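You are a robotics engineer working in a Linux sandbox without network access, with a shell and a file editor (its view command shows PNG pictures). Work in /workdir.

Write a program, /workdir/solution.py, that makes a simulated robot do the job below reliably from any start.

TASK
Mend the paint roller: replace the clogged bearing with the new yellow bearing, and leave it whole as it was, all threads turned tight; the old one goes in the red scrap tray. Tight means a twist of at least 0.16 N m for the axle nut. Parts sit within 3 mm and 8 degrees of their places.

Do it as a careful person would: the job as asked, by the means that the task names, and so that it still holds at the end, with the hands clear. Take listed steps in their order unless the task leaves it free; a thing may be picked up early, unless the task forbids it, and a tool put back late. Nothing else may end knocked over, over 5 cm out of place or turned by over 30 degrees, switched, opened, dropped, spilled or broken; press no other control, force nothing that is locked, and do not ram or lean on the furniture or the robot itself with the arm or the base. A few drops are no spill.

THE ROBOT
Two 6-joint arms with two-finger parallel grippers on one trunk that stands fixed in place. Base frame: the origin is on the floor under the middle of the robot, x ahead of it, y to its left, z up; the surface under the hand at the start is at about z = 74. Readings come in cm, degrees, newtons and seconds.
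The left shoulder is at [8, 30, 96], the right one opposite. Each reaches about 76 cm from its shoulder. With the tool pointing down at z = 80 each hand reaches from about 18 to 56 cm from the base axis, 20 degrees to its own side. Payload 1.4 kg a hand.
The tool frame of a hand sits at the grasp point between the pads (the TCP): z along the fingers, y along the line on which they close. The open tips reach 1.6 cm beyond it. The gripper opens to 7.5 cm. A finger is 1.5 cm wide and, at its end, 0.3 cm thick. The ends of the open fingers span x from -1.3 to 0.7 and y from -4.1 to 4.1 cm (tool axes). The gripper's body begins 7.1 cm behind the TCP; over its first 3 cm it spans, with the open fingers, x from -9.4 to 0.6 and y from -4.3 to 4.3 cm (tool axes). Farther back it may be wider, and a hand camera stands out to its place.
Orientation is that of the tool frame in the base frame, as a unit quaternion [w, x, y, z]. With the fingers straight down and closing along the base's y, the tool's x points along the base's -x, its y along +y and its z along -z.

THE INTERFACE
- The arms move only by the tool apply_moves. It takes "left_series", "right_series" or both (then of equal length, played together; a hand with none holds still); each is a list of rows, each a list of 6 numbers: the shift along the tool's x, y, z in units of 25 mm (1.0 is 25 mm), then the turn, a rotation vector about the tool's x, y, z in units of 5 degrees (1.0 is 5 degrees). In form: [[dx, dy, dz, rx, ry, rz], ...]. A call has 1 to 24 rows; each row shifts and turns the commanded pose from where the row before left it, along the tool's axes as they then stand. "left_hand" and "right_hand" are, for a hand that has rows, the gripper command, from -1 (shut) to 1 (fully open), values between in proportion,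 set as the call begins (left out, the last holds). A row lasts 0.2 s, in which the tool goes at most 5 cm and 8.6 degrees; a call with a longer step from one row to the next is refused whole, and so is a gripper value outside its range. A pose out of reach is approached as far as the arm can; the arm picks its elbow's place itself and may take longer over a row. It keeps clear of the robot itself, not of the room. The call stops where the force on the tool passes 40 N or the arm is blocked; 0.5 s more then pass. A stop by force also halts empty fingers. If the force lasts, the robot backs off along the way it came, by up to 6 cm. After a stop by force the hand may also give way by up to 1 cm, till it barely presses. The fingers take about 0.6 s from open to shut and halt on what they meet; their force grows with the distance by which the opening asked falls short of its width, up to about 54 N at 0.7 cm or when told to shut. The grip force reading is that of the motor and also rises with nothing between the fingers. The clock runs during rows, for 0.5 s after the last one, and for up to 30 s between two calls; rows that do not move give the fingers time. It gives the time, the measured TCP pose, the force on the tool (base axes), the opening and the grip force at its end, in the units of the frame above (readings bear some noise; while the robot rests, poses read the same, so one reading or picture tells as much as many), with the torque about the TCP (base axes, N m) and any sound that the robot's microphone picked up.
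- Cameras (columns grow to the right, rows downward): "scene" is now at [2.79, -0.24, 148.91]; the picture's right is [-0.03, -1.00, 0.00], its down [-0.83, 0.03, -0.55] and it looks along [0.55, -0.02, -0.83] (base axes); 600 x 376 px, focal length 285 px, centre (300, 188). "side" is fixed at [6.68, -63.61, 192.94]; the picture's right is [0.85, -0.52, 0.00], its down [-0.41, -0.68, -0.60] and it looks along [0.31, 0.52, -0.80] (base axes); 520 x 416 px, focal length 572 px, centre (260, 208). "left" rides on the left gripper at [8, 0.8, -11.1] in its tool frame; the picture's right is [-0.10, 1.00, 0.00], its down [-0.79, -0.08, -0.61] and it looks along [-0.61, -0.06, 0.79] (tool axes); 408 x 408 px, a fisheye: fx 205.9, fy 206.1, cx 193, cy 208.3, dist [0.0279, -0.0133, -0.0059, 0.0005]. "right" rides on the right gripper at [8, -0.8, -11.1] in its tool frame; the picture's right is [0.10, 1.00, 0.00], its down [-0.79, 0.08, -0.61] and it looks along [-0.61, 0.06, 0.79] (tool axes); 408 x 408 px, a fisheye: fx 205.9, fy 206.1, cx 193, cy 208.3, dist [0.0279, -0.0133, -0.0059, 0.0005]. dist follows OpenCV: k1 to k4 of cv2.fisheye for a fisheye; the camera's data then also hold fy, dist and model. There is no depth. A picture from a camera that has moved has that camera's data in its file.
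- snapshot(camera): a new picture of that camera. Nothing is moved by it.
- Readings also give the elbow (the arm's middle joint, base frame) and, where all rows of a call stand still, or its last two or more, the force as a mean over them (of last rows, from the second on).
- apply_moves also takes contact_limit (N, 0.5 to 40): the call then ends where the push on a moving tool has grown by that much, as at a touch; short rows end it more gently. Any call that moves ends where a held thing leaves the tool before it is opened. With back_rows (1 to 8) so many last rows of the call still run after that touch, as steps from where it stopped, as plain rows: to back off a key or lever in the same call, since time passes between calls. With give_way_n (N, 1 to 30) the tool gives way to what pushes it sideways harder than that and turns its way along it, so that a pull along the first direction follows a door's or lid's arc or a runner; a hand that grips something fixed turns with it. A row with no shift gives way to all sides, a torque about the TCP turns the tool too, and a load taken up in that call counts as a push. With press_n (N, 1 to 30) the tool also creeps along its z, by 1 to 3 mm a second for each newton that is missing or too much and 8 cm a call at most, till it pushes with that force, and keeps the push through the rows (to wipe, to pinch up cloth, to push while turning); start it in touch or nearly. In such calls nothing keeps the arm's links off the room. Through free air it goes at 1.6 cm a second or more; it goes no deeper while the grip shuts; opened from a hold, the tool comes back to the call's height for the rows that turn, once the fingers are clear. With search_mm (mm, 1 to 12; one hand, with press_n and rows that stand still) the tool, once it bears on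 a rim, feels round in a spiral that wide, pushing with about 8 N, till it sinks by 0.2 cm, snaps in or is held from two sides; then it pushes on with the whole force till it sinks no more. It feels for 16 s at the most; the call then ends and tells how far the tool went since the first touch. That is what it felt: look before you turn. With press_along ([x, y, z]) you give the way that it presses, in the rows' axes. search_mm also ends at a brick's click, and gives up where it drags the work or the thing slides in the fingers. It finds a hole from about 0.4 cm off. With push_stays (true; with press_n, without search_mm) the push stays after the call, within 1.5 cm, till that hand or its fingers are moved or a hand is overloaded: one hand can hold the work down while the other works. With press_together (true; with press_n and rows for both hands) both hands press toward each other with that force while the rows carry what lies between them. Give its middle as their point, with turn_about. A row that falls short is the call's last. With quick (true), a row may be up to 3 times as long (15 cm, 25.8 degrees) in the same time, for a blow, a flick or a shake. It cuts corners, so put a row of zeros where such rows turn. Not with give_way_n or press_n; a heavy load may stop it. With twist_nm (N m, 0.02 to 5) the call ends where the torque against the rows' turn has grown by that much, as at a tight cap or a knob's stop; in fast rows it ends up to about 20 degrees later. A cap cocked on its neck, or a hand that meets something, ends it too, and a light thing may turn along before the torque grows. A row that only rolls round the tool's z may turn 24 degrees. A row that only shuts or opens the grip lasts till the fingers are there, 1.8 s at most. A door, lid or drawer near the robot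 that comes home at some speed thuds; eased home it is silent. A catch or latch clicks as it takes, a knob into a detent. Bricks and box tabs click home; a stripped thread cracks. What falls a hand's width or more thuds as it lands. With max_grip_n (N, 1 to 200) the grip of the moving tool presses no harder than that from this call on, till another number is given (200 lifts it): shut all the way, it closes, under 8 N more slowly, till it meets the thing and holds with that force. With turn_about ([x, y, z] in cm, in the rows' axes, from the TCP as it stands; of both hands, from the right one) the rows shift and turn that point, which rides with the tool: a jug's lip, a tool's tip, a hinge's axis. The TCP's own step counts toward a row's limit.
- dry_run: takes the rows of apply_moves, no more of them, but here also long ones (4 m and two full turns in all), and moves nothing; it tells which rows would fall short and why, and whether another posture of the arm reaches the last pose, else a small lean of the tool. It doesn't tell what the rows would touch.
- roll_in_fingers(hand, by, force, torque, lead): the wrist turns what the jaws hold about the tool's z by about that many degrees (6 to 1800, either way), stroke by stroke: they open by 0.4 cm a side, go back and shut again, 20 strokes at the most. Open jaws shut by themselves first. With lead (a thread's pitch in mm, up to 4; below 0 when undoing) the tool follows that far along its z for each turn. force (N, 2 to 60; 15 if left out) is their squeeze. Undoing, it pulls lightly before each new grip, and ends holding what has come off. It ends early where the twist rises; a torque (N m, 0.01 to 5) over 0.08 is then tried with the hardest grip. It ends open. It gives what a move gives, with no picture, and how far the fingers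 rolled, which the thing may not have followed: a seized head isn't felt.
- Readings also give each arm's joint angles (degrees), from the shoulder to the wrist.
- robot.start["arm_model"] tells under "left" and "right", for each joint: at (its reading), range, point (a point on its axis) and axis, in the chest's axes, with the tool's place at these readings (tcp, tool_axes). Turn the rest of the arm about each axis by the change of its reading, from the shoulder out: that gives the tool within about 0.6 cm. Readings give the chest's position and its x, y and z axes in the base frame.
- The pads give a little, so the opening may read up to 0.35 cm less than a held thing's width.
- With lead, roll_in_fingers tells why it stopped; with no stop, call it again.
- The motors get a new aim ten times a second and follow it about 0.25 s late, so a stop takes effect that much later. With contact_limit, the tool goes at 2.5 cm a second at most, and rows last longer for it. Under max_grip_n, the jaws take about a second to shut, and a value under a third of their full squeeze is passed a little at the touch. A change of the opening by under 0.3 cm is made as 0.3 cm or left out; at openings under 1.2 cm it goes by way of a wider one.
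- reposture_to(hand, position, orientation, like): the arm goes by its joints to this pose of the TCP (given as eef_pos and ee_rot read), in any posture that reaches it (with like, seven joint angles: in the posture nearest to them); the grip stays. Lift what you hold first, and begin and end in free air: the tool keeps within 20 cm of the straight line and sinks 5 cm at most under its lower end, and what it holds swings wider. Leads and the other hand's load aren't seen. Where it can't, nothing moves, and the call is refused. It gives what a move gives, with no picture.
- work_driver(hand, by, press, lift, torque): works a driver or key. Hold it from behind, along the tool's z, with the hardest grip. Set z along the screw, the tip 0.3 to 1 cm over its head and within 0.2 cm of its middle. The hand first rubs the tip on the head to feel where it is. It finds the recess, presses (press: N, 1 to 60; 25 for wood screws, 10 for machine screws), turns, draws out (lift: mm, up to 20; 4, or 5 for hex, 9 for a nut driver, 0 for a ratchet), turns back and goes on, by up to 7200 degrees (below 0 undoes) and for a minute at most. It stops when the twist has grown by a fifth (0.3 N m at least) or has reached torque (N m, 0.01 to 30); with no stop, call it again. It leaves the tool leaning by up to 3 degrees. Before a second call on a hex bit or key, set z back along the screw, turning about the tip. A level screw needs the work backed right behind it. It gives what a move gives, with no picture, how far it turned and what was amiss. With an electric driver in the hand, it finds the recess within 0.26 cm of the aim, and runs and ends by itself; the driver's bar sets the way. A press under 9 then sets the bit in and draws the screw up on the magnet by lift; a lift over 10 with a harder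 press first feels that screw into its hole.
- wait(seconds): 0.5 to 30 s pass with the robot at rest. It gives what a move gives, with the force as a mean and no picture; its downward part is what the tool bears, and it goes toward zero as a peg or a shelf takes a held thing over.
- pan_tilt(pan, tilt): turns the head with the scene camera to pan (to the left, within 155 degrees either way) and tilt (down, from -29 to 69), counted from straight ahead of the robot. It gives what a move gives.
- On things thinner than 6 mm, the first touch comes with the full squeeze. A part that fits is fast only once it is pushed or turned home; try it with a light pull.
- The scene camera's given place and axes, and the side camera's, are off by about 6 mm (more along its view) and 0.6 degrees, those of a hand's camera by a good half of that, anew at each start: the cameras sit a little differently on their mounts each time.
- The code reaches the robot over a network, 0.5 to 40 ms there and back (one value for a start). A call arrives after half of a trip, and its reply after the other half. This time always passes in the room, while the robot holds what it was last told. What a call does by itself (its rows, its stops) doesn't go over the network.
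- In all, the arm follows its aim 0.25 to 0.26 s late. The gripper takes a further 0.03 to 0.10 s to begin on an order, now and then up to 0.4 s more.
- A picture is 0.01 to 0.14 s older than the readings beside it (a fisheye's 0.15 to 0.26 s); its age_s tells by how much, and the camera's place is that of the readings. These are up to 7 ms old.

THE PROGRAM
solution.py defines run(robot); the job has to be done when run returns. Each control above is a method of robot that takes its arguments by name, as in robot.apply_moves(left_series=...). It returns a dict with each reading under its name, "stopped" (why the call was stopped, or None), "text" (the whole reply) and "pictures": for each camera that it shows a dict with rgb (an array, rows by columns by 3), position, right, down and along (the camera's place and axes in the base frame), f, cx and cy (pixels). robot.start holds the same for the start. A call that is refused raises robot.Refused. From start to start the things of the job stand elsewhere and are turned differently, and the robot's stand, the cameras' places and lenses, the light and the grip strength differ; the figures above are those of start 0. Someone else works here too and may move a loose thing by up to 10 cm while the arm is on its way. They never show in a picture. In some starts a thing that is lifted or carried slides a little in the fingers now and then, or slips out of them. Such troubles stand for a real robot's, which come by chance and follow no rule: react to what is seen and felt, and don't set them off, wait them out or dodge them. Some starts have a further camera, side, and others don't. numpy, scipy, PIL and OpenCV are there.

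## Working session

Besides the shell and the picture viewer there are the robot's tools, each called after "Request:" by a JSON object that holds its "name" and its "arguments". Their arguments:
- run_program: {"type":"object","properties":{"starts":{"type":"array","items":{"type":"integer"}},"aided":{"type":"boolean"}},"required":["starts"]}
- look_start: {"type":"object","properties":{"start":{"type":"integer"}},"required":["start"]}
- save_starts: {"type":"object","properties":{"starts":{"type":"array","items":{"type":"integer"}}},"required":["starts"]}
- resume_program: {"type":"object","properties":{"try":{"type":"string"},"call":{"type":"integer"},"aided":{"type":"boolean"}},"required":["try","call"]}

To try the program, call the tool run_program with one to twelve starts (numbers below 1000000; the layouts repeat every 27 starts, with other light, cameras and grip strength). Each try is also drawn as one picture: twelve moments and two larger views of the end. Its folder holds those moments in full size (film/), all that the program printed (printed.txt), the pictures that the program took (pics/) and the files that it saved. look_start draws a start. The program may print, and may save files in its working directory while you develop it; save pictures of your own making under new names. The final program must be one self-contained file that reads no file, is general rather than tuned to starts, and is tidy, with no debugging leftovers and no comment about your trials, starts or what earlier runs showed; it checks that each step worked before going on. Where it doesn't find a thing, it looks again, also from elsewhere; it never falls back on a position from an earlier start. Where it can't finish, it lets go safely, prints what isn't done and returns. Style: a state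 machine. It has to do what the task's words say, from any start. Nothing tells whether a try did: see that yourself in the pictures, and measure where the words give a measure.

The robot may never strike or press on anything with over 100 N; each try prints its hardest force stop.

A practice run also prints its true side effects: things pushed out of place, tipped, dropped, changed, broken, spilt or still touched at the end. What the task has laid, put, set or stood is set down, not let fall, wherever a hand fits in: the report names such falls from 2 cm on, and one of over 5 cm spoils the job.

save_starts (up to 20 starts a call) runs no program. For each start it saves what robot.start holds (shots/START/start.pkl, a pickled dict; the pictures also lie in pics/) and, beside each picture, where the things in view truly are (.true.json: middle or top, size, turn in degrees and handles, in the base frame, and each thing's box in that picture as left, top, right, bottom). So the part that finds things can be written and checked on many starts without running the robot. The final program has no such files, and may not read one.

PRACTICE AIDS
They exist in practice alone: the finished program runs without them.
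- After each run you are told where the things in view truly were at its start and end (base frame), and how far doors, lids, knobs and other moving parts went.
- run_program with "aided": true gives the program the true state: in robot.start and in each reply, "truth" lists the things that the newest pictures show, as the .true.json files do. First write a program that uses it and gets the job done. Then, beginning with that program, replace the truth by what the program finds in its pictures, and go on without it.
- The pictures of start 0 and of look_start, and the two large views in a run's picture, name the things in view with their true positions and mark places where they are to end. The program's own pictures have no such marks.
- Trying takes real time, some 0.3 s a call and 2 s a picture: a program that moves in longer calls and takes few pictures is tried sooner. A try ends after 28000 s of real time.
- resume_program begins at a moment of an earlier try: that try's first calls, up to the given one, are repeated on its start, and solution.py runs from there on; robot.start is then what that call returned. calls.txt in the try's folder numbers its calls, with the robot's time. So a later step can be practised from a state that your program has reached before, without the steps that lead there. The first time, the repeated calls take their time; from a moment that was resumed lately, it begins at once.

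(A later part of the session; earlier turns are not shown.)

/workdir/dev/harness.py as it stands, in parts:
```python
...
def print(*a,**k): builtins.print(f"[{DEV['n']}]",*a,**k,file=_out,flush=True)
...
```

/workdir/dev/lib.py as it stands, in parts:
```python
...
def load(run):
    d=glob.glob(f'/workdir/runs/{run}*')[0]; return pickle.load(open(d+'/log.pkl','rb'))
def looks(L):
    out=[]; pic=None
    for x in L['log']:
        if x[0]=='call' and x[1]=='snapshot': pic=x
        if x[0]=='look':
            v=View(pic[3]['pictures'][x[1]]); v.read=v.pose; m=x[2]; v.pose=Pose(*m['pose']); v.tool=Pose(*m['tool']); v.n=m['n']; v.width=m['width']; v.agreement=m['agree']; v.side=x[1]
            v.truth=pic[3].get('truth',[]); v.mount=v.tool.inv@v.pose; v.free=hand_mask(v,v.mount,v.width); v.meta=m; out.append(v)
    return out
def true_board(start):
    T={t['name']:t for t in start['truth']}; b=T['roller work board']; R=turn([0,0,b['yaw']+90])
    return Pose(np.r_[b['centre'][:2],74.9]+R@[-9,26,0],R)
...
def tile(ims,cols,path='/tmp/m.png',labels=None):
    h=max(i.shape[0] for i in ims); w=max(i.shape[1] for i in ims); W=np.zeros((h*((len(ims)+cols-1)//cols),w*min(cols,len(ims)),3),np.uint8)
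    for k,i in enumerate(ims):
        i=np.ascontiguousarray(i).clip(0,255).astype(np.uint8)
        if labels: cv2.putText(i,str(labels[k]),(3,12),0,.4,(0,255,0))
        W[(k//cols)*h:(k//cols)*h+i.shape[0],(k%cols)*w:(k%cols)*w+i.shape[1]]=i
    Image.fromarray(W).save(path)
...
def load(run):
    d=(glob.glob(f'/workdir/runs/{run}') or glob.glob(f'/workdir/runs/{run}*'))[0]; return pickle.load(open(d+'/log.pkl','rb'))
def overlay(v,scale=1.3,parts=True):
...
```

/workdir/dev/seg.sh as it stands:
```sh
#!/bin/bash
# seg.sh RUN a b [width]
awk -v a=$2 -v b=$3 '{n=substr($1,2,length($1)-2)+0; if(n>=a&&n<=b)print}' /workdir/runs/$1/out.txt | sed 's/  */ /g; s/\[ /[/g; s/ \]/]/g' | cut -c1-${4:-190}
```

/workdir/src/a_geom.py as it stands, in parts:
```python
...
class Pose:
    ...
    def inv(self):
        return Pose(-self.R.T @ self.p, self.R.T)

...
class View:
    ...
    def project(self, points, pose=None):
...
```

View /tmp/m.png

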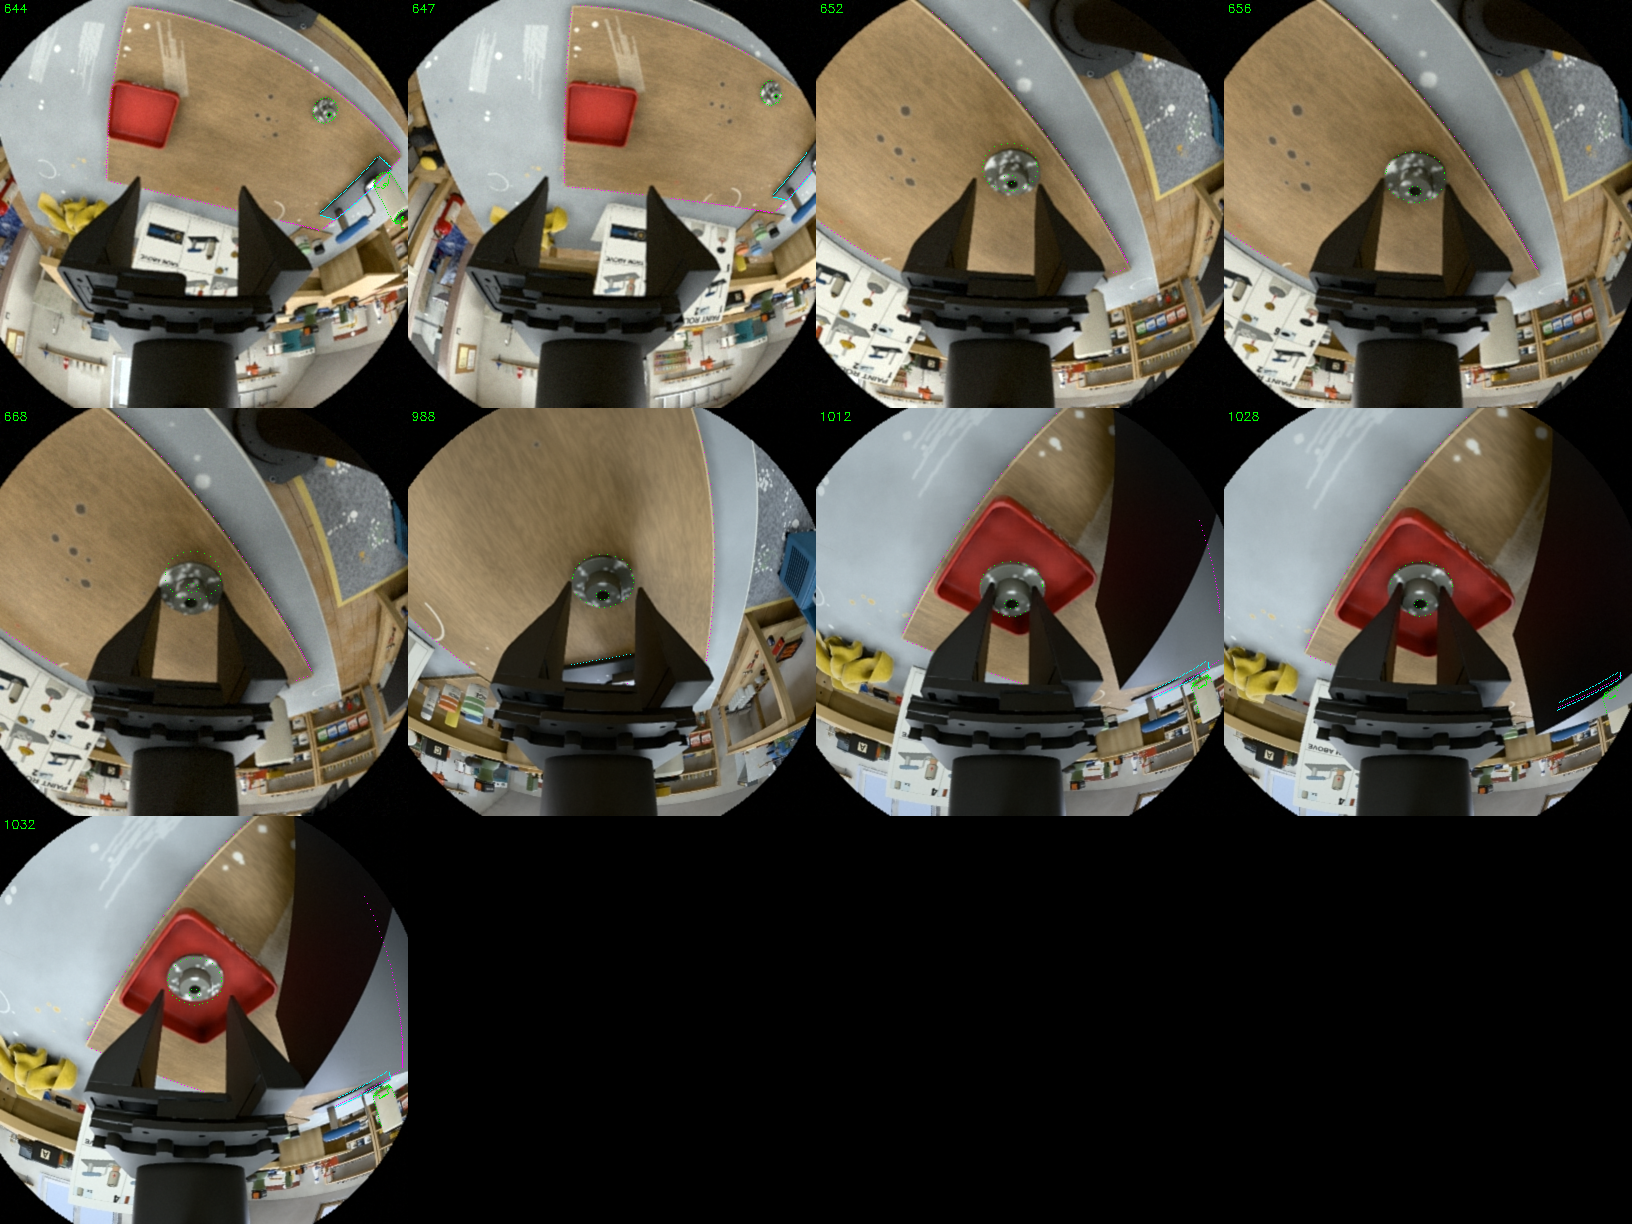

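```bash
cd /workdir && dev/seg.sh 035_start50 542 660 150 | grep -v "travel\|settle" | head -60;  dev/seg.sh 035_start50 660 1010 150 | grep "= tap\|after tap" | cut -c1-130 | tail -24
```

```text
[542] fit end bearing [-0.03 0.03 12.91] tilt 0.1 moved [-0. 0.04 0.01] agree 0.97 col 1.00 | err [-0.03 0.03 -0.14] tilt 0 foot 13.0
[542] put_on
[542] fetch nut left (10,)
[542] park
[542] approach nut 10 0.0
[547] fit nut [1.81 -12.07 0.] tilt 0.0 moved [0.02 -0.08 0.] agree 0.92 col 0.93 | err [-0.09 0.03 0.05] tilt 0 foot 0.0
[551] fit nut [1.83 -12.04 0.] tilt 0.0 moved [0.02 0.02 0.] agree 0.88 col 0.92 | err [-0.07 0.06 0.05] tilt 0 foot 0.0
[558] = approach True
[560] after shut tcp [1.82 -11.92 2.06] lag [0. -0.1 -0.2 0.4 -0. 0.1] F [-2.2, 0.9, -1.1] T [-0.01, 0.03, -0.06] w 2.45 16.1
[562] fit nut [1.86 -12.19 0.01] tilt 0.0 moved [0.02 -0.15 0.01] agree 0.92 col 0.87 | err [-0.04 0.11 -0.04] tilt 0 foot 0.0
[563] after carry part [1.51 -11.83 2.04] lag [-0.2 -0.9 -1.1 0.7 -0. -0.2] F [-3.9, 1.2, -2.6] T [-0.01, -0.07, 0.01] w 2.45 16.5
[565] fit nut [1.52 -11.82 2.11] tilt 0.7 moved [-0. 0. 0.01] agree 1.00 col 0.89 | err [-0.07 0.08 0.06] tilt 1 foot 2.1
[566] STOPPED stopped in row 7 (left hand): the held thing left the tool; the commanded pose is now the measured one
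[566] Trouble: the left arm was stopped: stopped in row 7 (left hand): the held thing left the tool; the commanded pose is now the measured one.
[567] TRUE clogged bearing [-4. -23. 0.8] tilt 0 foot 0.0 | believed [-4.01 -22.89 0.]
[567] TRUE new bearing [0. 0. 3.8] tilt 0 foot 3.0 | believed [-0.03 0.01 3.]
[567] TRUE sleeve [0. -0.1 8.4] tilt 0 foot 3.5 | believed [-0.07 -0.05 3.5]
[567] TRUE end bearing [0. 0. 13.6] tilt 0 foot 13.0 | believed [-0.03 0.03 12.9]
[567] TRUE nut [-0.5 -12.1 1.2] tilt 90 foot -0.5 | believed [1.52 -11.82 2.11]
[567] recover
[569] inspect
[569] park
[573] fit nut [-0.18 -0.29 14.86] tilt 0.0 moved [-0.18 -0.28 -0.01] agree 0.26 col 0.00 | err [0.32 11.81 14.41] tilt 90 foot -0.5
[576] fit nut [-0.2 0.07 14.85] tilt 0.0 moved [-0.21 0.06 -0.02] agree 0.03 col 0.00 | err [0.3 12.17 14.4] tilt 90 foot -0.5
[579] fit nut [-0.05 0.13 14.86] tilt 0.0 moved [-0.05 0.16 -0.01] agree 0.17 col 0.00 | err [0.45 12.23 14.41] tilt 90 foot -0.5
[579] = seen_on_axle False
[579] park
[582] fit end bearing [0.1 0.01 12.91] tilt 0.0 moved [0.09 0.03 0.01] agree 0.76 col 0.82 | err [0.1 0.01 -0.14] tilt 0 foot 13.0
[582] = seen_on_axle True
[585] fit clogged bearing [-3.97 -22.92 -0.] tilt 0.0 moved [0.04 -0.03 -0.] agree 0.63 col 1.00 | err [0.03 0.08 0.05] tilt 0 foot 0.0
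[585] search
[585] park
[588] fit nut [-0.63 -11.91 -0.] tilt 0.0 moved [-0.13 0.09 -0.] agree 0.62 col 0.83 | err [-0.13 0.19 -0.45] tilt 90 foot -0.5
[588] fit nut [-13.9 -9.78 -0.9] tilt 0.0 moved [0.1 0.22 -0.] agree 0.20 col 0.67 | err [-13.4 2.32 -1.35] tilt 90 foot -0.5
[588] fit nut [-15.99 -60.66 -0.9] tilt 0.0 moved [0.51 -0.16 0.] agree 0.44 col 0.38 | err [-15.49 -48.56 -1.35] tilt 90 foot -0.5
[588] put_on
[588] fetch nut left (10,)
[588] park
[588] approach nut 10 0.0
[592] fit nut [-0.75 -11.86 0.01] tilt 0.1 moved [-0.11 0.05 0.01] agree 0.59 col 0.78 | err [-0.25 0.24 -0.44] tilt 90 foot -0.5
[596] fit nut [-0.63 -11.94 0.01] tilt 0.0 moved [0.11 -0.08 0.01] agree 0.50 col 0.76 | err [-0.13 0.16 -0.44] tilt 90 foot -0.5
[598] = approach True
[600] after shut tcp [-0.78 -11.82 1.99] lag [0.1 0. -0.6 0.7 0.3 -0.] F [-4.1, 1.5, 0.8] T [0.02, -0.02, -0.01] w 2.58 16.0
[602] fit nut [-0.51 -12.03 0.01] tilt 0.0 moved [0.12 -0.09 0.01] agree 0.62 col 0.82 | err [-0.01 0.07 -0.44] tilt 90 foot -0.5
[603] after carry part [-0.64 -11.74 2.45] lag [0. -1. -0.2 0. 0.3 -0.1] F [-4.1, 1.0, -2.0] T [0.0, -0.1, 0.05] w 2.58 16.4
[605] fit nut [-0.7 -11.89 2.45] tilt 0.5 moved [0.01 -0.03 0.] agree 0.64 col 0.86 | err [0.01 0.01 -0.5] tilt 90 foot 1.9
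[605] fit nut [-0.72 -11.88 2.45] tilt 2.1 moved [-0.01 -0.02 0.] agree 0.67 col 0.86 | err [-0. 0.01 -0.5] tilt 90 foot 1.9
[609] fit nut [0.37 -0.05 16.73] tilt 0.8 moved [0.01 -0.02 0.] agree 0.60 col 0.99 | err [-0.04 0.05 -0.42] tilt 90 foot 16.1
[609] fit nut [0.3 -0.04 16.79] tilt 0.8 moved [-0.06 -0.01 0.06] agree 0.55 col 0.99 | err [-0.09 0.05 -0.36] tilt 90 foot 16.1
[609] slip_over [-0.07 0.02] 15.25 -9.884112004191868
[610] after carry part [-0.03 0.09 15.4] lag [-0.4 -1. 0.2 -0.3 -0.2 -0.3] F [-4.1, -0.2, -2.2] T [0.04, -0.09, 0.05] w 2.58 16.8
[610] align [-0.03 0.01 15.55] 0.06 3
[619] fit nut [-0.07 -0.03 15.64] tilt 0.2 moved [-0.01 -0.01 0.] agree 0.55 col 1.00 | err [-0.07 -0.03 -0.41] tilt 90 foot 15.0
[619] fit nut [-0.17 -0.02 15.73] tilt 0.7 moved [-0.11 0. 0.1] agree 0.54 col 1.00 | err [-0.16 -0.02 -0.32] tilt 90 foot 15.0
[622] fit nut [-0.11 -0.09 15.38] tilt 0.3 moved [-0. 0.01 -0.01] agree 0.60 col 0.99 | err [-0.01 0.01 -0.47] tilt 90 foot 14.8
[622] fit nut [-0. -0.09 15.28] tilt 1.0 moved [0.11 -0. -0.11] agree 0.55 col 0.99 | err [0.09 0.01 -0.57] tilt 90 foot 14.8
[622] after tap part [-0.11 -0.09 15.38] lag [-0. 1.8 0.1 -0.1 -0.2 0.2] F [-3.0, 0.7, 2.8] T [0.02, -0.08, -0.02] w 2.58 16.4
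[622] = tap 15.38
[623] after carry part [-0.06 0.07 15.51] lag [-0.1 -1.2 0.9 -0.7 -0.2 -0.2] F [10.0, -1.8, 1.5] T [-0.01, 0.12, -0.06] w 2.58 16.2
[623] align [-0.08 0.06 15.55] 0.06 3
[716] after tap part [-0.34 -0. 15.26] lag [-0.2 1.8 0.3 -0.4 -0.1 -0.2] F [-2.2, -0.3, 4.0] T [0.05, -0.04, 0.01] w 2.55 15.9
[716] = tap 15.28
[752] after tap part [0.03 -0.16 15.24] lag [0.2 1.7 0.3 -0.3 0.4 -0.] F [-5.3, 0.8, 3.8] T [-0.08, -0.01, -0.02] w 2.55 17.3
[752] = tap 15.25
[779] after tap part [-0.17 0.3 15.15] lag [-0.1 1.3 0.8 -0.8 0.4 0.1] F [-1.8, -0.1, 3.5] T [0.01, -0.02, -0.03] w 2.55 16.6
[779] = tap 15.18
[797] after tap part [-0.18 -0.13 15.22] lag [-0.3 1.3 0.6 -0.6 0.1 -0.1] F [-4.6, 0.6, 3.1] T [-0.13, -0.03, -0.07] w 2.55 15.9
[797] = tap 15.21
[808] after tap part [0.03 -0.01 15.15] lag [-0.2 1.8 0. -0.2 -0.1 -0.2] F [-7.2, 0.1, 2.2] T [-0.01, -0.09, 0.0] w 2.52 16.0
[808] = tap 15.17
[821] after tap part [-0.36 0.05 15.1] lag [0.2 1.6 0.4 -0.2 0.3 0.2] F [-0.2, 0.5, 5.0] T [0.0, -0.01, 0.02] w 2.52 16.0
[821] = tap 15.11
[845] after tap part [0.13 -0.15 15.21] lag [0. 1.2 0.3 -0.3 0.1 0.3] F [-8.8, 1.5, -0.7] T [-0.03, -0.11, -0.05] w 2.52 16.0
[845] = tap 15.2
[866] after tap part [0.01 0.16 15.07] lag [-0. 1.5 0.1 -0.1 -0.1 0.2] F [-4.7, 1.4, 2.0] T [-0.02, -0.06, -0.02] w 2.52 15.9
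[866] = tap 15.09
[884] after tap part [-0.42 -0.01 15.05] lag [0.1 1.7 -0.1 -0.3 -0. -0.] F [3.7, -0.7, 5.0] T [0.04, 0.13, -0.02] w 2.52 16.4
[884] = tap 15.07
[918] after tap part [0.12 -0.04 15.1] lag [-0.2 1.5 -0.1 -0.3 -0.2 -0.] F [-6.4, 0.7, 2.1] T [0.0, -0.03, 0.0] w 2.52 16.2
[918] = tap 15.1
[926] after tap part [-0.28 0.13 15.04] lag [-0.1 1.5 0.1 -0. 0.1 0.2] F [-6.4, 1.1, 1.8] T [-0.02, -0.12, 0.0] w 2.52 15.6
[926] = tap 15.05
[972] after tap part [-0.3 -0.12 14.99] lag [0.1 1.5 -0.2 0.1 -0.1 0.1] F [-4.5, 0.5, 1.4] T [-0.01, -0.08, 0.01] w 2.52 16.5
[972] = tap 15.01
```

```bash
cd /workdir && cat > /tmp/a.py <<'E'
exec(open('/workdir/dev/lib.py').read())
def crop(v,P,h=45,s=3.4):
    x,y=v.project(np.array([P],float))[0].round().astype(int); im=np.pad(v.rgb.clip(0,255).astype(np.uint8),((h,h),(h,h),(0,0)))[y:y+2*h,x:x+2*h]
    return cv2.resize(im,None,fx=s,fy=s,interpolation=cv2.INTER_CUBIC)
L=load('035_start50'); B=true_board(L['start'])
V=[v for v in looks(L) if v.n in (547,565,585,592,596,605,609,1023,1040,1045,1048,1053)]
ims=[];lab=[]
for v in V:
    t=[t for t in v.truth if 'nut' in t['name']]
    if t: print(v.n,t[0]); ims.append(crop(v,B.inv(t[0]['centre']))); lab.append(v.n)
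tile(ims,5,labels=lab)
E
python3 /tmp/a.py | cut -c1-260; dev/seg.sh 035_start50 972 1040 150 | grep -v "travel\|settle" | grep "TRUE nut\|shut\|Troub\|STOP"
```

```text
547 {'name': 'axle nut', 'centre': [49.9, 10.9, 75.6], 'size': [2.7, 2.7, 1.5], 'yaw': 171.0, 'tilt': 0, 'foot_top_z': [74.9, 76.4]}
565 {'name': 'axle nut', 'centre': [49.6, 11.1, 77.7], 'size': [2.7, 2.7, 1.5], 'yaw': -180.0, 'tilt': 1, 'foot_top_z': [77.0, 78.5]}
585 {'name': 'axle nut', 'centre': [47.5, 10.9, 76.1], 'size': [2.7, 2.7, 1.5], 'yaw': 52.0, 'tilt': 90, 'foot_top_z': [74.4, 77.9]}
592 {'name': 'axle nut', 'centre': [47.5, 10.9, 76.1], 'size': [2.7, 2.7, 1.5], 'yaw': 52.0, 'tilt': 90, 'foot_top_z': [74.4, 77.9]}
596 {'name': 'axle nut', 'centre': [47.5, 10.9, 76.1], 'size': [2.7, 2.7, 1.5], 'yaw': 52.0, 'tilt': 90, 'foot_top_z': [74.4, 77.9]}
605 {'name': 'axle nut', 'centre': [47.3, 11.1, 78.6], 'size': [2.7, 2.7, 1.5], 'yaw': 53.0, 'tilt': 90, 'foot_top_z': [76.8, 80.3]}
609 {'name': 'axle nut', 'centre': [48.4, 22.9, 92.8], 'size': [2.7, 2.7, 1.5], 'yaw': 66.0, 'tilt': 90, 'foot_top_z': [91.0, 94.6]}
1040 {'name': 'axle nut', 'centre': [44.4, 34.4, 75.2], 'size': [2.7, 2.7, 1.5], 'yaw': 7.0, 'tilt': 90, 'foot_top_z': [73.5, 77.0]}
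1045 {'name': 'axle nut', 'centre': [44.4, 34.4, 75.2], 'size': [2.7, 2.7, 1.5], 'yaw': 7.0, 'tilt': 90, 'foot_top_z': [73.5, 77.0]}
1048 {'name': 'axle nut', 'centre': [44.4, 34.4, 75.2], 'size': [2.7, 2.7, 1.5], 'yaw': 7.0, 'tilt': 90, 'foot_top_z': [73.5, 77.0]}
1053 {'name': 'axle nut', 'centre': [44.4, 34.4, 75.2], 'size': [2.7, 2.7, 1.5], 'yaw': 7.0, 'tilt': 90, 'foot_top_z': [73.5, 77.0]}
[988] after shut tcp [-0.24 -0.18 16.88] lag [-0.1 0.2 0. -0.1 0.1 -0.1] F [0.0, -0.7, -0.1] T [-0.04, 0.02, 0.04] w 0.0 0.1
[988] Trouble: the fingers missed the nut.
[989] TRUE nut [-3.5 11.1 0.1] tilt 42 foot -1.6 | believed [-0.04 -0.03 14.71]
[1023] after shut tcp [-3.42 11.08 1.16] lag [-0. 0.1 -0.2 0.4 -0.1 0.2] F [1.5, -0.2, 3.8] T [-0.06, 0.12, 0.0] w 2.31 16.4
[1026] STOPPED stopped in row 4 (left hand): the held thing left the tool; the commanded pose is now the measured one
[1026] Trouble: the left arm was stopped: stopped in row 4 (left hand): the held thing left the tool; the commanded pose is now the measured one.
[1027] TRUE nut [-3.6 11.2 0.7] tilt 82 foot -1.1 | believed [-3.18 11.05 -0.9]
[1040] Trouble: the nut is not where it was.
```

View /tmp/m.png

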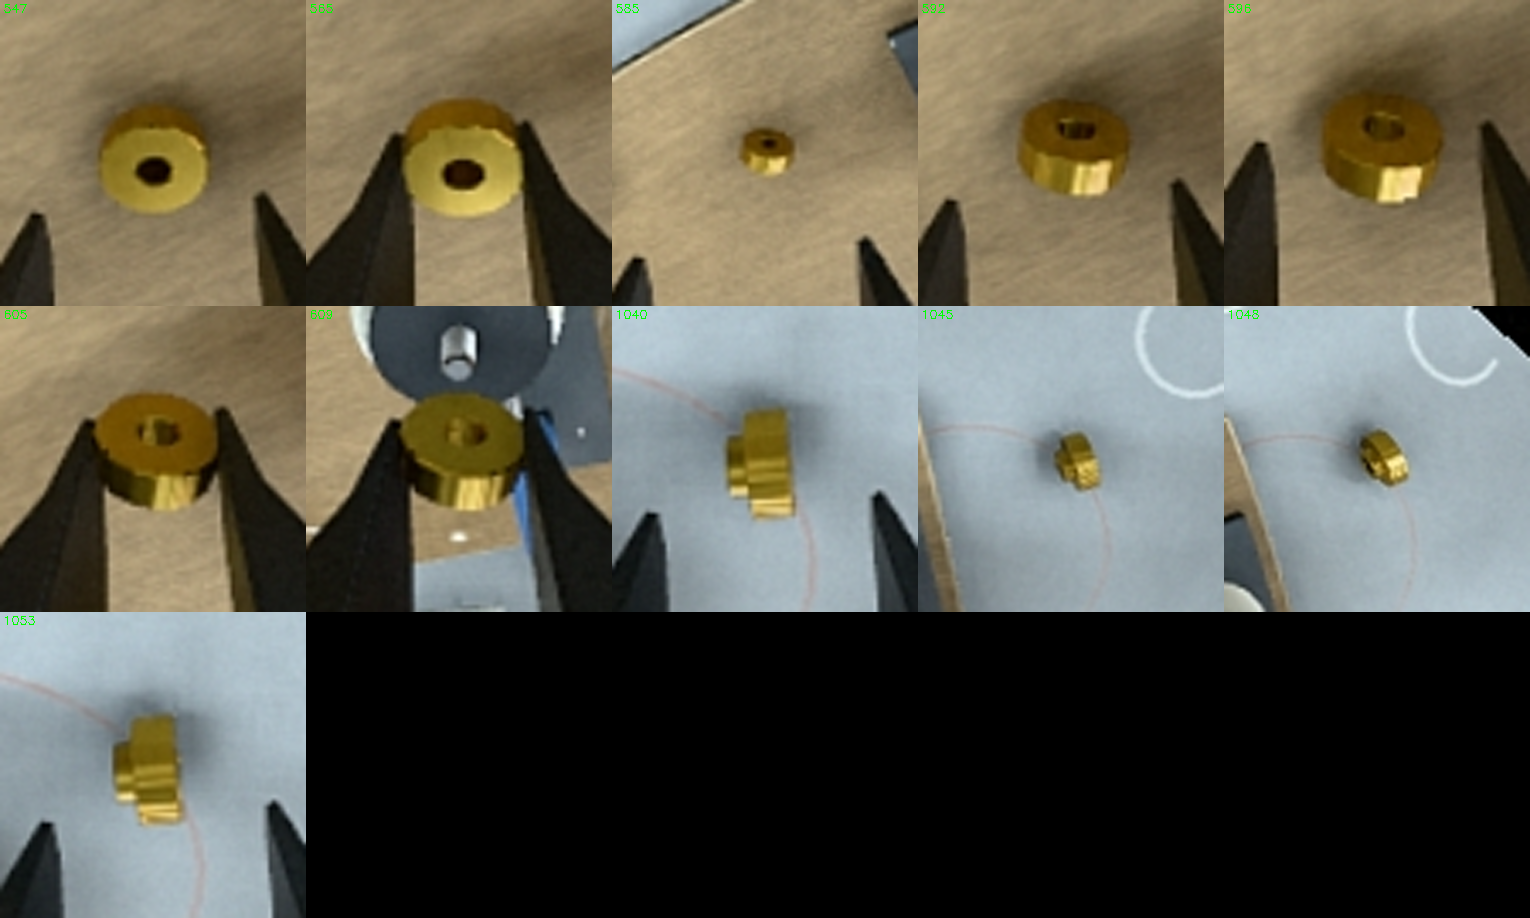

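```bash
cd /workdir && dev/seg.sh 035_start66 330 470 150 | grep -v "travel\|settle\|align\|after carry" | head -40; dev/seg.sh 035_start66 470 1750 150 | grep "after tap" | cut -c1-120 | head -12;  dev/seg.sh 035_start66 1700 1750 150 | grep "TRUE new\|fit" | head -8
```

```text
[330] low board agreement 0.57
[330] fit clogged bearing [4.3 -12.96 0.01] tilt 0.1 moved [0.04 -0.04 0.01] agree 0.81 col 0.97 | err [-0.04 0.03 0.06] tilt 0 foot 0.0
[330] put_on
[330] fetch new bearing right (-12,)
[330] park
[330] approach new bearing -12 0.0
[336] low board agreement 0.53
[336] fit new bearing [-3.96 -17.91 -0.01] tilt 0.1 moved [0.05 0.04 -0.01] agree 0.92 col 1.00 | err [0.05 0.03 0.04] tilt 0 foot 0.0
[340] low board agreement 0.54
[340] fit new bearing [-3.97 -17.88 -0.01] tilt 0.1 moved [-0.01 0.03 -0.01] agree 0.83 col 1.00 | err [0.04 0.06 0.04] tilt 0 foot 0.0
[349] = approach True
[351] after shut tcp [-3.89 -18.11 2.27] lag [1.5 -0. -2.1 4.1 2.5 0.6] F [-0.2, -0.3, 3.8] T [-0.07, 0.12, -0.01] w 3.7 16.2
[351] let_go new bearing [-3.97 -17.88 0.]
[353] approach new bearing -12 0.2
[357] low board agreement 0.55
[357] fit new bearing [-3.76 -17.22 -0.01] tilt 0.1 moved [0.21 0.66 -0.01] agree 0.97 col 1.00 | err [0.04 0.08 0.04] tilt 0 foot 0.0
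[361] low board agreement 0.54
[361] fit new bearing [-3.75 -17.23 -0.02] tilt 0.1 moved [0.01 -0.01 -0.02] agree 0.95 col 1.00 | err [0.05 0.07 0.03] tilt 0 foot 0.0
[370] = approach True
[372] after shut tcp [-3.73 -17.71 2.25] lag [1.2 0.2 -2.1 4.5 1.6 0.5] F [-0.1, 0.5, 1.7] T [-0.11, 0.04, -0.02] w 3.7 16.3
[372] let_go new bearing [-3.75 -17.23 0.]
[374] approach new bearing -12 0.4
[378] low board agreement 0.55
[378] fit new bearing [-3.64 -16.95 -0.01] tilt 0.0 moved [0.12 0.28 -0.01] agree 0.94 col 1.00 | err [0.02 0.07 0.04] tilt 0 foot 0.0
[382] low board agreement 0.54
[382] fit new bearing [-3.67 -16.94 -0.01] tilt 0.1 moved [-0.04 0.01 -0.01] agree 0.90 col 1.00 | err [0.06 0.01 0.04] tilt 0 foot 0.0
[391] = approach True
[393] after shut tcp [-3.98 -17.88 2.18] lag [1.4 -0.2 -2.6 5.3 1.5 0.7] F [-0.4, -0.3, 2.8] T [-0.05, 0.02, 0.02] w 3.68 16.0
[393] let_go new bearing [-3.67 -16.94 0.]
[395] approach new bearing -12 0.6000000000000001
[399] low board agreement 0.56
[399] fit new bearing [-3.84 -17.08 -0.02] tilt 0.1 moved [-0.16 -0.14 -0.02] agree 0.89 col 1.00 | err [0.03 0.01 0.03] tilt 0 foot 0.0
[403] low board agreement 0.59
[403] fit new bearing [-3.92 -17.2 -0.02] tilt 0.1 moved [-0.08 -0.12 -0.02] agree 0.95 col 1.00 | err [0.09 0.03 0.03] tilt 0 foot 0.0
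[412] = approach True
[413] STOPPED stopped in row 3 (right hand): the held thing left the tool; the commanded pose is now the measured one
[414] after shut tcp [-4.45 -18. 2.6] lag [0.1 -0.1 0. -0. -0. 0.1] F [-0.2, -0.5, 0.4] T [0.04, 0.0, 0.01] w 2.47 15.7
[416] low board agreement 0.53
[416] fit new bearing [-4.33 -17.85 -0.02] tilt 0.1 moved [-0.41 -0.65 -0.02] agree 0.85 col 1.00 | err [0.11 0.09 -0.07] tilt 0 foot 0.0
[419] low board agreement 0.57
[472] after tap part [-0.19 -1.1 15.61] lag [-0. 2.1 0.3 0.4 -0.3 0.2] F [-4.2, -2.8, 4.0] T [0.14, 0.03, 0.04] w 2.47 1
[518] after tap part [-0.11 -1.22 15.63] lag [-0.1 2.3 0.8 0.5 -0.6 -0.] F [-1.0, -0.6, 5.2] T [0.14, 0.04, 0.03] w 2.47
[564] after tap part [-0.04 -1.25 15.61] lag [-0.2 2.3 0.3 0.7 -0.2 -0.3] F [-2.5, -1.2, 4.6] T [0.12, 0.08, 0.0] w 2.46
[610] after tap part [-0. -1.52 15.68] lag [-0.2 2.3 0.2 0.3 -0.9 -0.1] F [-3.6, -1.9, 4.2] T [0.13, -0.01, -0.01] w 2.4
[656] after tap part [-0.14 -0.87 15.72] lag [-0.1 2. 0.7 0.6 -0.7 -0.1] F [-3.8, -2.3, 3.7] T [0.14, -0.04, 0.0] w 2.44
[702] after tap part [0.13 -0.82 15.72] lag [-0. 2.3 0.6 1. -0.6 0.1] F [-1.5, -0.2, 4.6] T [0.11, 0.03, 0.01] w 2.44 15
[748] after tap part [-0.05 -0.68 15.67] lag [-0.1 2.2 0.6 0.9 -0.6 -0.] F [-3.5, -1.7, 5.0] T [0.11, -0.04, 0.02] w 2.4
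[794] after tap part [-0.1 -0.96 15.65] lag [-0.1 2.3 0.6 1. -0.3 0.2] F [-2.7, -1.6, 4.8] T [0.14, -0.03, 0.0] w 2.44 1
[840] after tap part [0.22 -1.24 15.69] lag [-0.2 2.3 0.5 0.5 -0.6 -0.2] F [-1.4, 0.1, 5.2] T [0.11, 0.08, -0.03] w 2.44
[886] after tap part [-0.2 -0.8 15.61] lag [-0.1 1.9 1. 0.5 -0.4 -0.1] F [-3.8, -2.6, 4.0] T [0.14, -0.01, 0.03] w 2.44 
[932] after tap part [0.01 -1.25 15.61] lag [-0. 1.9 0.9 0.2 -0.4 -0.] F [-3.3, -2.0, 3.9] T [0.12, 0.05, -0.03] w 2.44 
[978] after tap part [0.05 -0.59 15.52] lag [-0.1 2.3 0.1 1.3 -0.2 -0.] F [-1.4, -1.0, 5.0] T [0.12, 0.09, -0.01] w 2.44
[1711] fit new bearing [-0.22 -0.59 15.52] tilt 4.6 moved [-0. 0. 0.] agree 0.96 col 1.00 | err [-0.07 -0.05 0.07] tilt 8 foot 15.0
[1714] fit new bearing [-0.22 -0.59 15.53] tilt 5.3 moved [-0. 0. 0.] agree 0.98 col 1.00 | err [-0.07 -0.05 0.07] tilt 8 foot 15.0
[1715] TRUE new bearing [-0.12 -0.47 16.3] tilt 8 foot 15.0 | believed [-0.22 -0.59 15.53]
[1718] fit new bearing [-0.09 -1.18 16.37] tilt 3.2 moved [0. 0. -0.01] agree 0.96 col 1.00 | err [-0.11 -0.09 0.12] tilt 6 foot 15.9
[1724] fit new bearing [-2.66 -18.57 2.35] tilt 2.2 moved [-0.04 0.1 -0.01] agree 0.73 col 1.00 | err [-0.04 0.1 0.2] tilt 2 foot 2.0
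[1740] fit new bearing [-3.15 -18.75 0.14] tilt 3.8 moved [0.06 -0.05 -0.01] agree 0.65 col 1.00 | err [-0.01 0.14 0.19] tilt 0 foot 0.0
[1744] fit new bearing [-3.07 -18.84 -0.01] tilt 0.1 moved [0.09 -0.09 -0.01] agree 0.93 col 1.00 | err [0.02 0.02 0.04] tilt 0 foot 0.0
[1748] fit clogged bearing [4.36 -12.86 -0.01] tilt 0.0 moved [0.06 0.1 -0.01] agree 0.55 col 1.00 | err [0.03 0.13 0.04] tilt 0 foot 0.0
```

```bash
cd /workdir && dev/seg.sh 035_start57 330 365 150 | grep -v "travel\|settle\|align\|after carry\|TRUE [cse]\|TRUE nut" | head -30; echo; dev/seg.sh 035_start57 430 520 150 | grep -v "travel\|settle\|align\|after carry"| head -30;
```

```text
[330] fit clogged bearing [3.2 -16.88 0.02] tilt 0.0 moved [-0. 0.13 0.02] agree 0.85 col 0.94 | err [-0. 0.12 0.07] tilt 0 foot 0.0
[330] put_on
[330] fetch new bearing left (-12,)
[330] park
[330] approach new bearing -12 0.0
[336] fit new bearing [-3.01 -18.67 -0.02] tilt 0.1 moved [0.52 -0.53 -0.02] agree 0.32 col 0.95 | err [0.59 -0.57 0.03] tilt 0 foot 0.0
[336] Trouble: the new bearing is not where it was.
[337] TRUE new bearing [-3.6 -18.1 0.8] tilt 0 foot 0.0 | believed [-3.53 -18.14 0.]
[337] recover
[338] inspect
[342] fit clogged bearing [3.09 -16.95 -0.] tilt 0.0 moved [-0.1 -0.07 -0.] agree 0.50 col 0.99 | err [-0.11 0.05 0.05] tilt 0 foot 0.0
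[342] fit new bearing [-3.55 -18.1 -0.01] tilt 0.1 moved [-0.02 0.04 -0.01] agree 0.68 col 1.00 | err [0.05 -0. 0.04] tilt 0 foot 0.0
[342] fit sleeve [-4.4 -7.91 -0.04] tilt 0.4 moved [-0.03 0.01 -0.04] agree 0.99 col 0.98 | err [-0.02 0.11 0.01] tilt 0 foot 0.0
[342] fit end bearing [4.14 -9.97 0.] tilt 0.0 moved [0.01 0.01 0.] agree 0.77 col 0.82 | err [-0.16 0.13 0.05] tilt 0 foot 0.0
[342] fit nut [-5.03 -24.7 -0.] tilt 0.0 moved [0. 0.13 -0.] agree 0.95 col 1.00 | err [-0.03 0.1 0.05] tilt 0 foot 0.0
[342] search
[342] put_on
[342] fetch new bearing left (-12,)
[342] park
[342] approach new bearing -12 0.0
[347] fit new bearing [-2.92 -18.3 -0.01] tilt 0.0 moved [0.63 -0.2 -0.01] agree 0.27 col 0.96 | err [0.68 -0.2 0.04] tilt 0 foot 0.0
[347] Trouble: the new bearing is not where it was.
[348] TRUE new bearing [-3.6 -18.1 0.8] tilt 0 foot 0.0 | believed [-3.55 -18.1 0.]
[348] recover
[349] inspect
[353] fit clogged bearing [3.09 -16.91 -0.] tilt 0.0 moved [-0. 0.04 -0.] agree 0.52 col 1.00 | err [-0.11 0.09 0.05] tilt 0 foot 0.0
[353] fit new bearing [-3.57 -18.08 -0.01] tilt 0.1 moved [-0.02 0.02 -0.01] agree 0.77 col 1.00 | err [0.03 0.01 0.04] tilt 0 foot 0.0
[353] fit sleeve [-4.42 -7.92 -0.04] tilt 0.4 moved [-0.02 -0. -0.04] agree 0.97 col 0.99 | err [-0.05 0.11 0.01] tilt 0 foot 0.0
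[353] fit end bearing [4.13 -9.94 -0.] tilt 0.0 moved [-0.01 0.03 -0.] agree 0.80 col 0.81 | err [-0.17 0.16 0.05] tilt 0 foot 0.0
[353] fit nut [-5.02 -24.67 -0.] tilt 0.0 moved [0.01 0.02 -0.] agree 0.97 col 1.00 | err [-0.02 0.13 0.05] tilt 0 foot 0.0

[430] fit clogged bearing [3.08 -16.96 -0.] tilt 0.0 moved [0. -0.01 -0.] agree 0.61 col 0.99 | err [-0.12 0.04 0.05] tilt 0 foot 0.0
[430] fit new bearing [-3.56 -18.08 -0.01] tilt 0.1 moved [-0.01 -0. -0.01] agree 0.81 col 1.00 | err [0.04 0.02 0.04] tilt 0 foot 0.0
[430] fit sleeve [-4.42 -7.91 -0.04] tilt 0.3 moved [0. 0. -0.04] agree 0.98 col 0.98 | err [-0.04 0.11 0.01] tilt 0 foot 0.0
[430] fit end bearing [4.12 -9.95 -0.] tilt 0.0 moved [-0.01 0.01 -0.] agree 0.73 col 0.78 | err [-0.18 0.15 0.05] tilt 0 foot 0.0
[430] fit nut [-5.02 -24.63 -0.] tilt 0.0 moved [0.01 0.03 -0.] agree 0.94 col 1.00 | err [-0.02 0.17 0.05] tilt 0 foot 0.0
[430] search
[430] put_on
[430] fetch new bearing left (-12,)
[430] park
[430] approach new bearing -12 0.0
[435] fit new bearing [-3.63 -17.94 -0.] tilt 0.1 moved [-0.07 0.14 -0.] agree 1.00 col 1.00 | err [-0.03 0.16 0.05] tilt 0 foot 0.0
[439] fit new bearing [-3.63 -17.92 0.] tilt 0.2 moved [-0.01 0.03 0.] agree 1.00 col 1.00 | err [-0.04 0.18 0.05] tilt 0 foot 0.0
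[446] = approach True
[448] after shut tcp [-3.91 -17.88 2.21] lag [0.1 0.3 -0.9 0.7 -0.3 0.1] F [-0.4, 0.8, 0.6] T [-0.01, -0.07, -0.01] w 2.44 16.9
[450] fit new bearing [-3.28 -18.05 -0.01] tilt 0.0 moved [0.35 -0.14 -0.01] agree 0.22 col 0.99 | err [0.52 -0.15 -0.06] tilt 0 foot 0.0
[453] fit new bearing [-3.73 -17.82 2.01] tilt 0.1 moved [-0.03 -0.05 0.01] agree 0.18 col 0.89 | err [0.47 -0.32 -0.04] tilt 0 foot 2.1
[453] fit new bearing [-4.16 -18.69 2.7] tilt 2.9 moved [-0.46 -0.92 0.7] agree 0.34 col 0.87 | err [0.06 -1.16 0.65] tilt 0 foot 2.1
[458] fit new bearing [-0.33 0.03 16.7] tilt 0.6 moved [0.02 0.06 0.] agree 0.13 col 0.63 | err [-0.82 0.33 -0.05] tilt 1 foot 16.7
[458] fit new bearing [-0.24 -0.35 17.18] tilt 3.7 moved [0.1 -0.32 0.48] agree 0.18 col 0.64 | err [-0.74 0. 0.43] tilt 1 foot 16.7
[458] slip_over [-0.13 0.06] 15.25 94.32790266979026
[461] fit new bearing [-0.08 0.03 15.58] tilt 0.3 moved [0. -0.03 -0.] agree 0.14 col 0.62 | err [-0.79 0.23 -0.07] tilt 0 foot 15.6
[461] fit new bearing [0.01 -0.31 16.12] tilt 4.5 moved [0.1 -0.37 0.53] agree 0.24 col 0.62 | err [-0.7 -0.05 0.46] tilt 0 foot 15.6
[464] fit new bearing [-0.11 0.06 15.24] tilt 0.4 moved [-0.02 0.01 0.] agree 0.16 col 0.61 | err [-0.81 0.26 -0.11] tilt 0 foot 15.3
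[464] fit new bearing [-0.19 0.3 14.87] tilt 2.3 moved [-0.1 0.26 -0.36] agree 0.33 col 0.63 | err [-0.89 0.53 -0.48] tilt 0 foot 15.3
[464] after tap part [-0.11 0.04 15.25] lag [-0.1 1.8 0.2 -0.2 0.2 0.1] F [-8.1, -0.6, 3.7] T [0.08, 0.02, -0.01] w 2.44 16.6
[464] = tap 15.23
[467] fit new bearing [-0.17 0.13 15.32] tilt 0.5 moved [-0.01 0.06 0.] agree 0.15 col 0.63 | err [-0.87 0.33 -0.03] tilt 0 foot 15.4
[467] fit new bearing [-0.15 0.15 15.22] tilt 1.8 moved [0.02 0.08 -0.1] agree 0.11 col 0.62 | err [-0.85 0.37 -0.13] tilt 0 foot 15.4
[476] fit new bearing [-0.08 0.14 15.55] tilt 0.4 moved [0.02 -0.03 -0.] agree 0.09 col 0.61 | err [-0.79 0.24 -0.1] tilt 0 foot 15.6
[476] fit new bearing [-0. -0.2 16.06] tilt 4.1 moved [0.1 -0.37 0.51] agree 0.16 col 0.60 | err [-0.71 -0.04 0.41] tilt 0 foot 15.6
```

```bash
cd /workdir && cat > /tmp/a.py <<'E'
exec(open('/workdir/dev/lib.py').read())
L=load('035_start57')
V=[v for v in looks(L) if v.n in (336,347,435,450,458,1040)]
L=load('035_start66')
V+=[v for v in looks(L) if v.n in (340,416,1711,1724)]
tile([overlay(v,1.0) for v in V],5,labels=[v.n for v in V])
calls=[x for x in L['log'] if x[0]=='call']
for i in list(range(332,352))+list(range(420,440,2)):
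    x=calls[i]; r=x[3]
    if x[1]=='apply_moves': print(i+1,len(x[2].get('right_series',[])), r.get('right_eef_pos'), r.get('right_wrist_force'), r.get('right_joint angles'), [l for l in r['text'].split('\n') if ':' not in l[:22]][:2])
E
python3 /tmp/a.py | cut -c1-250
```

```text
333 24 [27.72, -20.77, 81.52] [-0.3, 0.3, 2.7] [2.0, 5.6, 0.0, 144.9, 26.6, 75.0, 77.0] ["right joints allow a turn about the tool's z of: [40.0, -210.0]"]
334 4 [27.68, -20.75, 79.51] [0.5, -0.2, 0.8] [2.1, 10.0, 0.0, 146.6, 20.4, 75.0, 77.1] ["right joints allow a turn about the tool's z of: [40.0, -210.0]"]
337 1 [27.31, -20.71, 79.39] [-1.0, -0.4, 0.3] [2.2, 10.4, 0.0, 146.6, 20.9, 75.0, 76.6] ["right joints allow a turn about the tool's z of: [40.0, -210.0]"]
338 4 [27.29, -20.6, 77.65] [0.3, 0.3, 2.2] [2.5, 15.0, 0.0, 147.2, 16.1, 75.0, 76.7] ["right joints allow a turn about the tool's z of: [40.0, -210.0]"]
341 5 [27.25, -20.55, 77.4] [-1.1, -2.1, 5.3] [2.7, 15.6, 0.0, 147.4, 15.2, 74.9, 76.8] ["right joints allow a turn about the tool's z of: [40.0, -210.0]"]
342 4 [27.49, -20.61, 77.4] [0.4, 0.1, 3.4] [1.6, 15.3, 0.0, 148.7, 12.6, 73.6, 76.4] ["right joints allow a turn about the tool's z of: [40.0, -210.0]"]
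343 4 [27.64, -20.46, 77.38] [4.6, -1.1, -0.6] [1.4, 14.8, 0.0, 150.1, 9.9, 72.8, 75.9] ["right joints allow a turn about the tool's z of: [40.0, -210.0]"]
344 4 [27.62, -20.7, 77.45] [1.8, 0.6, 5.4] [-0.2, 14.5, 0.0, 151.5, 7.8, 71.3, 75.3] ["right joints allow a turn about the tool's z of: [40.0, -210.0]"]
345 4 [27.6, -20.65, 77.5] [0.7, -0.7, 4.7] [-0.5, 14.4, 0.0, 152.0, 6.9, 70.7, 74.9] ["right joints allow a turn about the tool's z of: [40.0, -210.0]"]
346 4 [27.59, -20.65, 77.52] [0.9, -0.3, 2.8] [-0.6, 14.3, 0.0, 152.4, 6.5, 70.3, 75.2] ["right joints allow a turn about the tool's z of: [40.0, -210.0]"]
347 4 [27.59, -20.68, 77.54] [-0.4, -0.5, 5.8] [-1.0, 14.2, 0.0, 152.8, 5.7, 69.8, 74.8] ["right joints allow a turn about the tool's z of: [40.0, -210.0]"]
348 4 [27.58, -20.61, 77.57] [3.8, -4.1, 8.0] [-1.1, 14.2, 0.0, 153.0, 5.3, 69.4, 74.9] ["right joints allow a turn about the tool's z of: [40.0, -210.0]"]
349 4 [27.57, -20.61, 77.59] [0.7, -2.5, 6.7] [-1.4, 14.2, 0.0, 153.3, 4.8, 69.0, 74.7] ["right joints allow a turn about the tool's z of: [40.0, -210.0]"]
350 3 [27.47, -20.61, 77.56] [1.0, -1.7, 2.8] [-1.5, 14.3, 0.0, 153.7, 4.2, 68.8, 74.3] ["right joints allow a turn about the tool's z of: [40.0, -210.0]"]
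351 1 [27.46, -20.58, 77.56] [-0.2, -0.3, 3.8] [-1.5, 14.3, 0.0, 153.7, 4.2, 68.8, 74.3] ["right joints allow a turn about the tool's z of: [40.0, -210.0]"]
352 3 [27.78, -20.5, 77.68] [-0.4, 0.3, 3.0] [-1.5, 14.1, 0.0, 153.7, 3.5, 68.4, 74.5] ["right joints allow a turn about the tool's z of: [40.0, -210.0]"]
421 24 [27.93, -20.24, 95.69] [-0.3, -0.9, -1.2] [13.7, -1.4, 0.0, 111.9, 66.7, 82.0, 26.9] ["right joints allow a turn about the tool's z of: [90.0, -150.0]"]
423 24 [41.81, -11.43, 95.41] [-4.8, -5.4, -2.0] [39.8, 29.3, 0.0, 77.5, 75.6, 105.3, -92.8] ["right joints allow a turn about the tool's z of: [220.0, -20.0]"]
427 5 [42.1, -10.49, 92.9] [4.4, 3.5, 0.4] [40.8, 30.7, 0.0, 81.3, 70.5, 106.0, -98.0] ["right joints allow a turn about the tool's z of: [220.0, -10.0]"]
429 4 [42.05, -10.33, 92.96] [2.1, 2.0, 0.2] [40.7, 30.9, 0.0, 80.7, 71.0, 105.4, -98.0] ["right joints allow a turn about the tool's z of: [220.0, -10.0]"]
431 4 [41.96, -10.22, 92.9] [0.9, 1.0, 0.0] [40.8, 31.2, 0.0, 80.1, 71.6, 104.9, -98.0] ["right joints allow a turn about the tool's z of: [220.0, -10.0]"]
433 4 [41.89, -10.28, 92.94] [-0.6, -0.7, -0.6] [40.9, 31.6, 0.0, 79.6, 72.4, 105.3, -98.0] ["right joints allow a turn about the tool's z of: [220.0, -10.0]"]
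435 4 [42.07, -10.19, 92.96] [-4.5, -4.1, -1.0] [40.9, 31.9, 0.0, 79.1, 72.5, 105.4, -98.0] ["right joints allow a turn about the tool's z of: [220.0, -10.0]"]
437 4 [42.23, -10.15, 93.24] [0.4, 0.2, 1.0] [40.8, 31.9, 0.0, 78.5, 72.8, 105.4, -98.0] ["right joints allow a turn about the tool's z of: [220.0, -10.0]"]
439 4 [42.17, -10.28, 92.86] [-1.2, -1.5, 0.6] [40.6, 32.5, 0.0, 78.4, 73.0, 105.1, -98.1] ["right joints allow a turn about the tool's z of: [220.0, -10.0]"]
```

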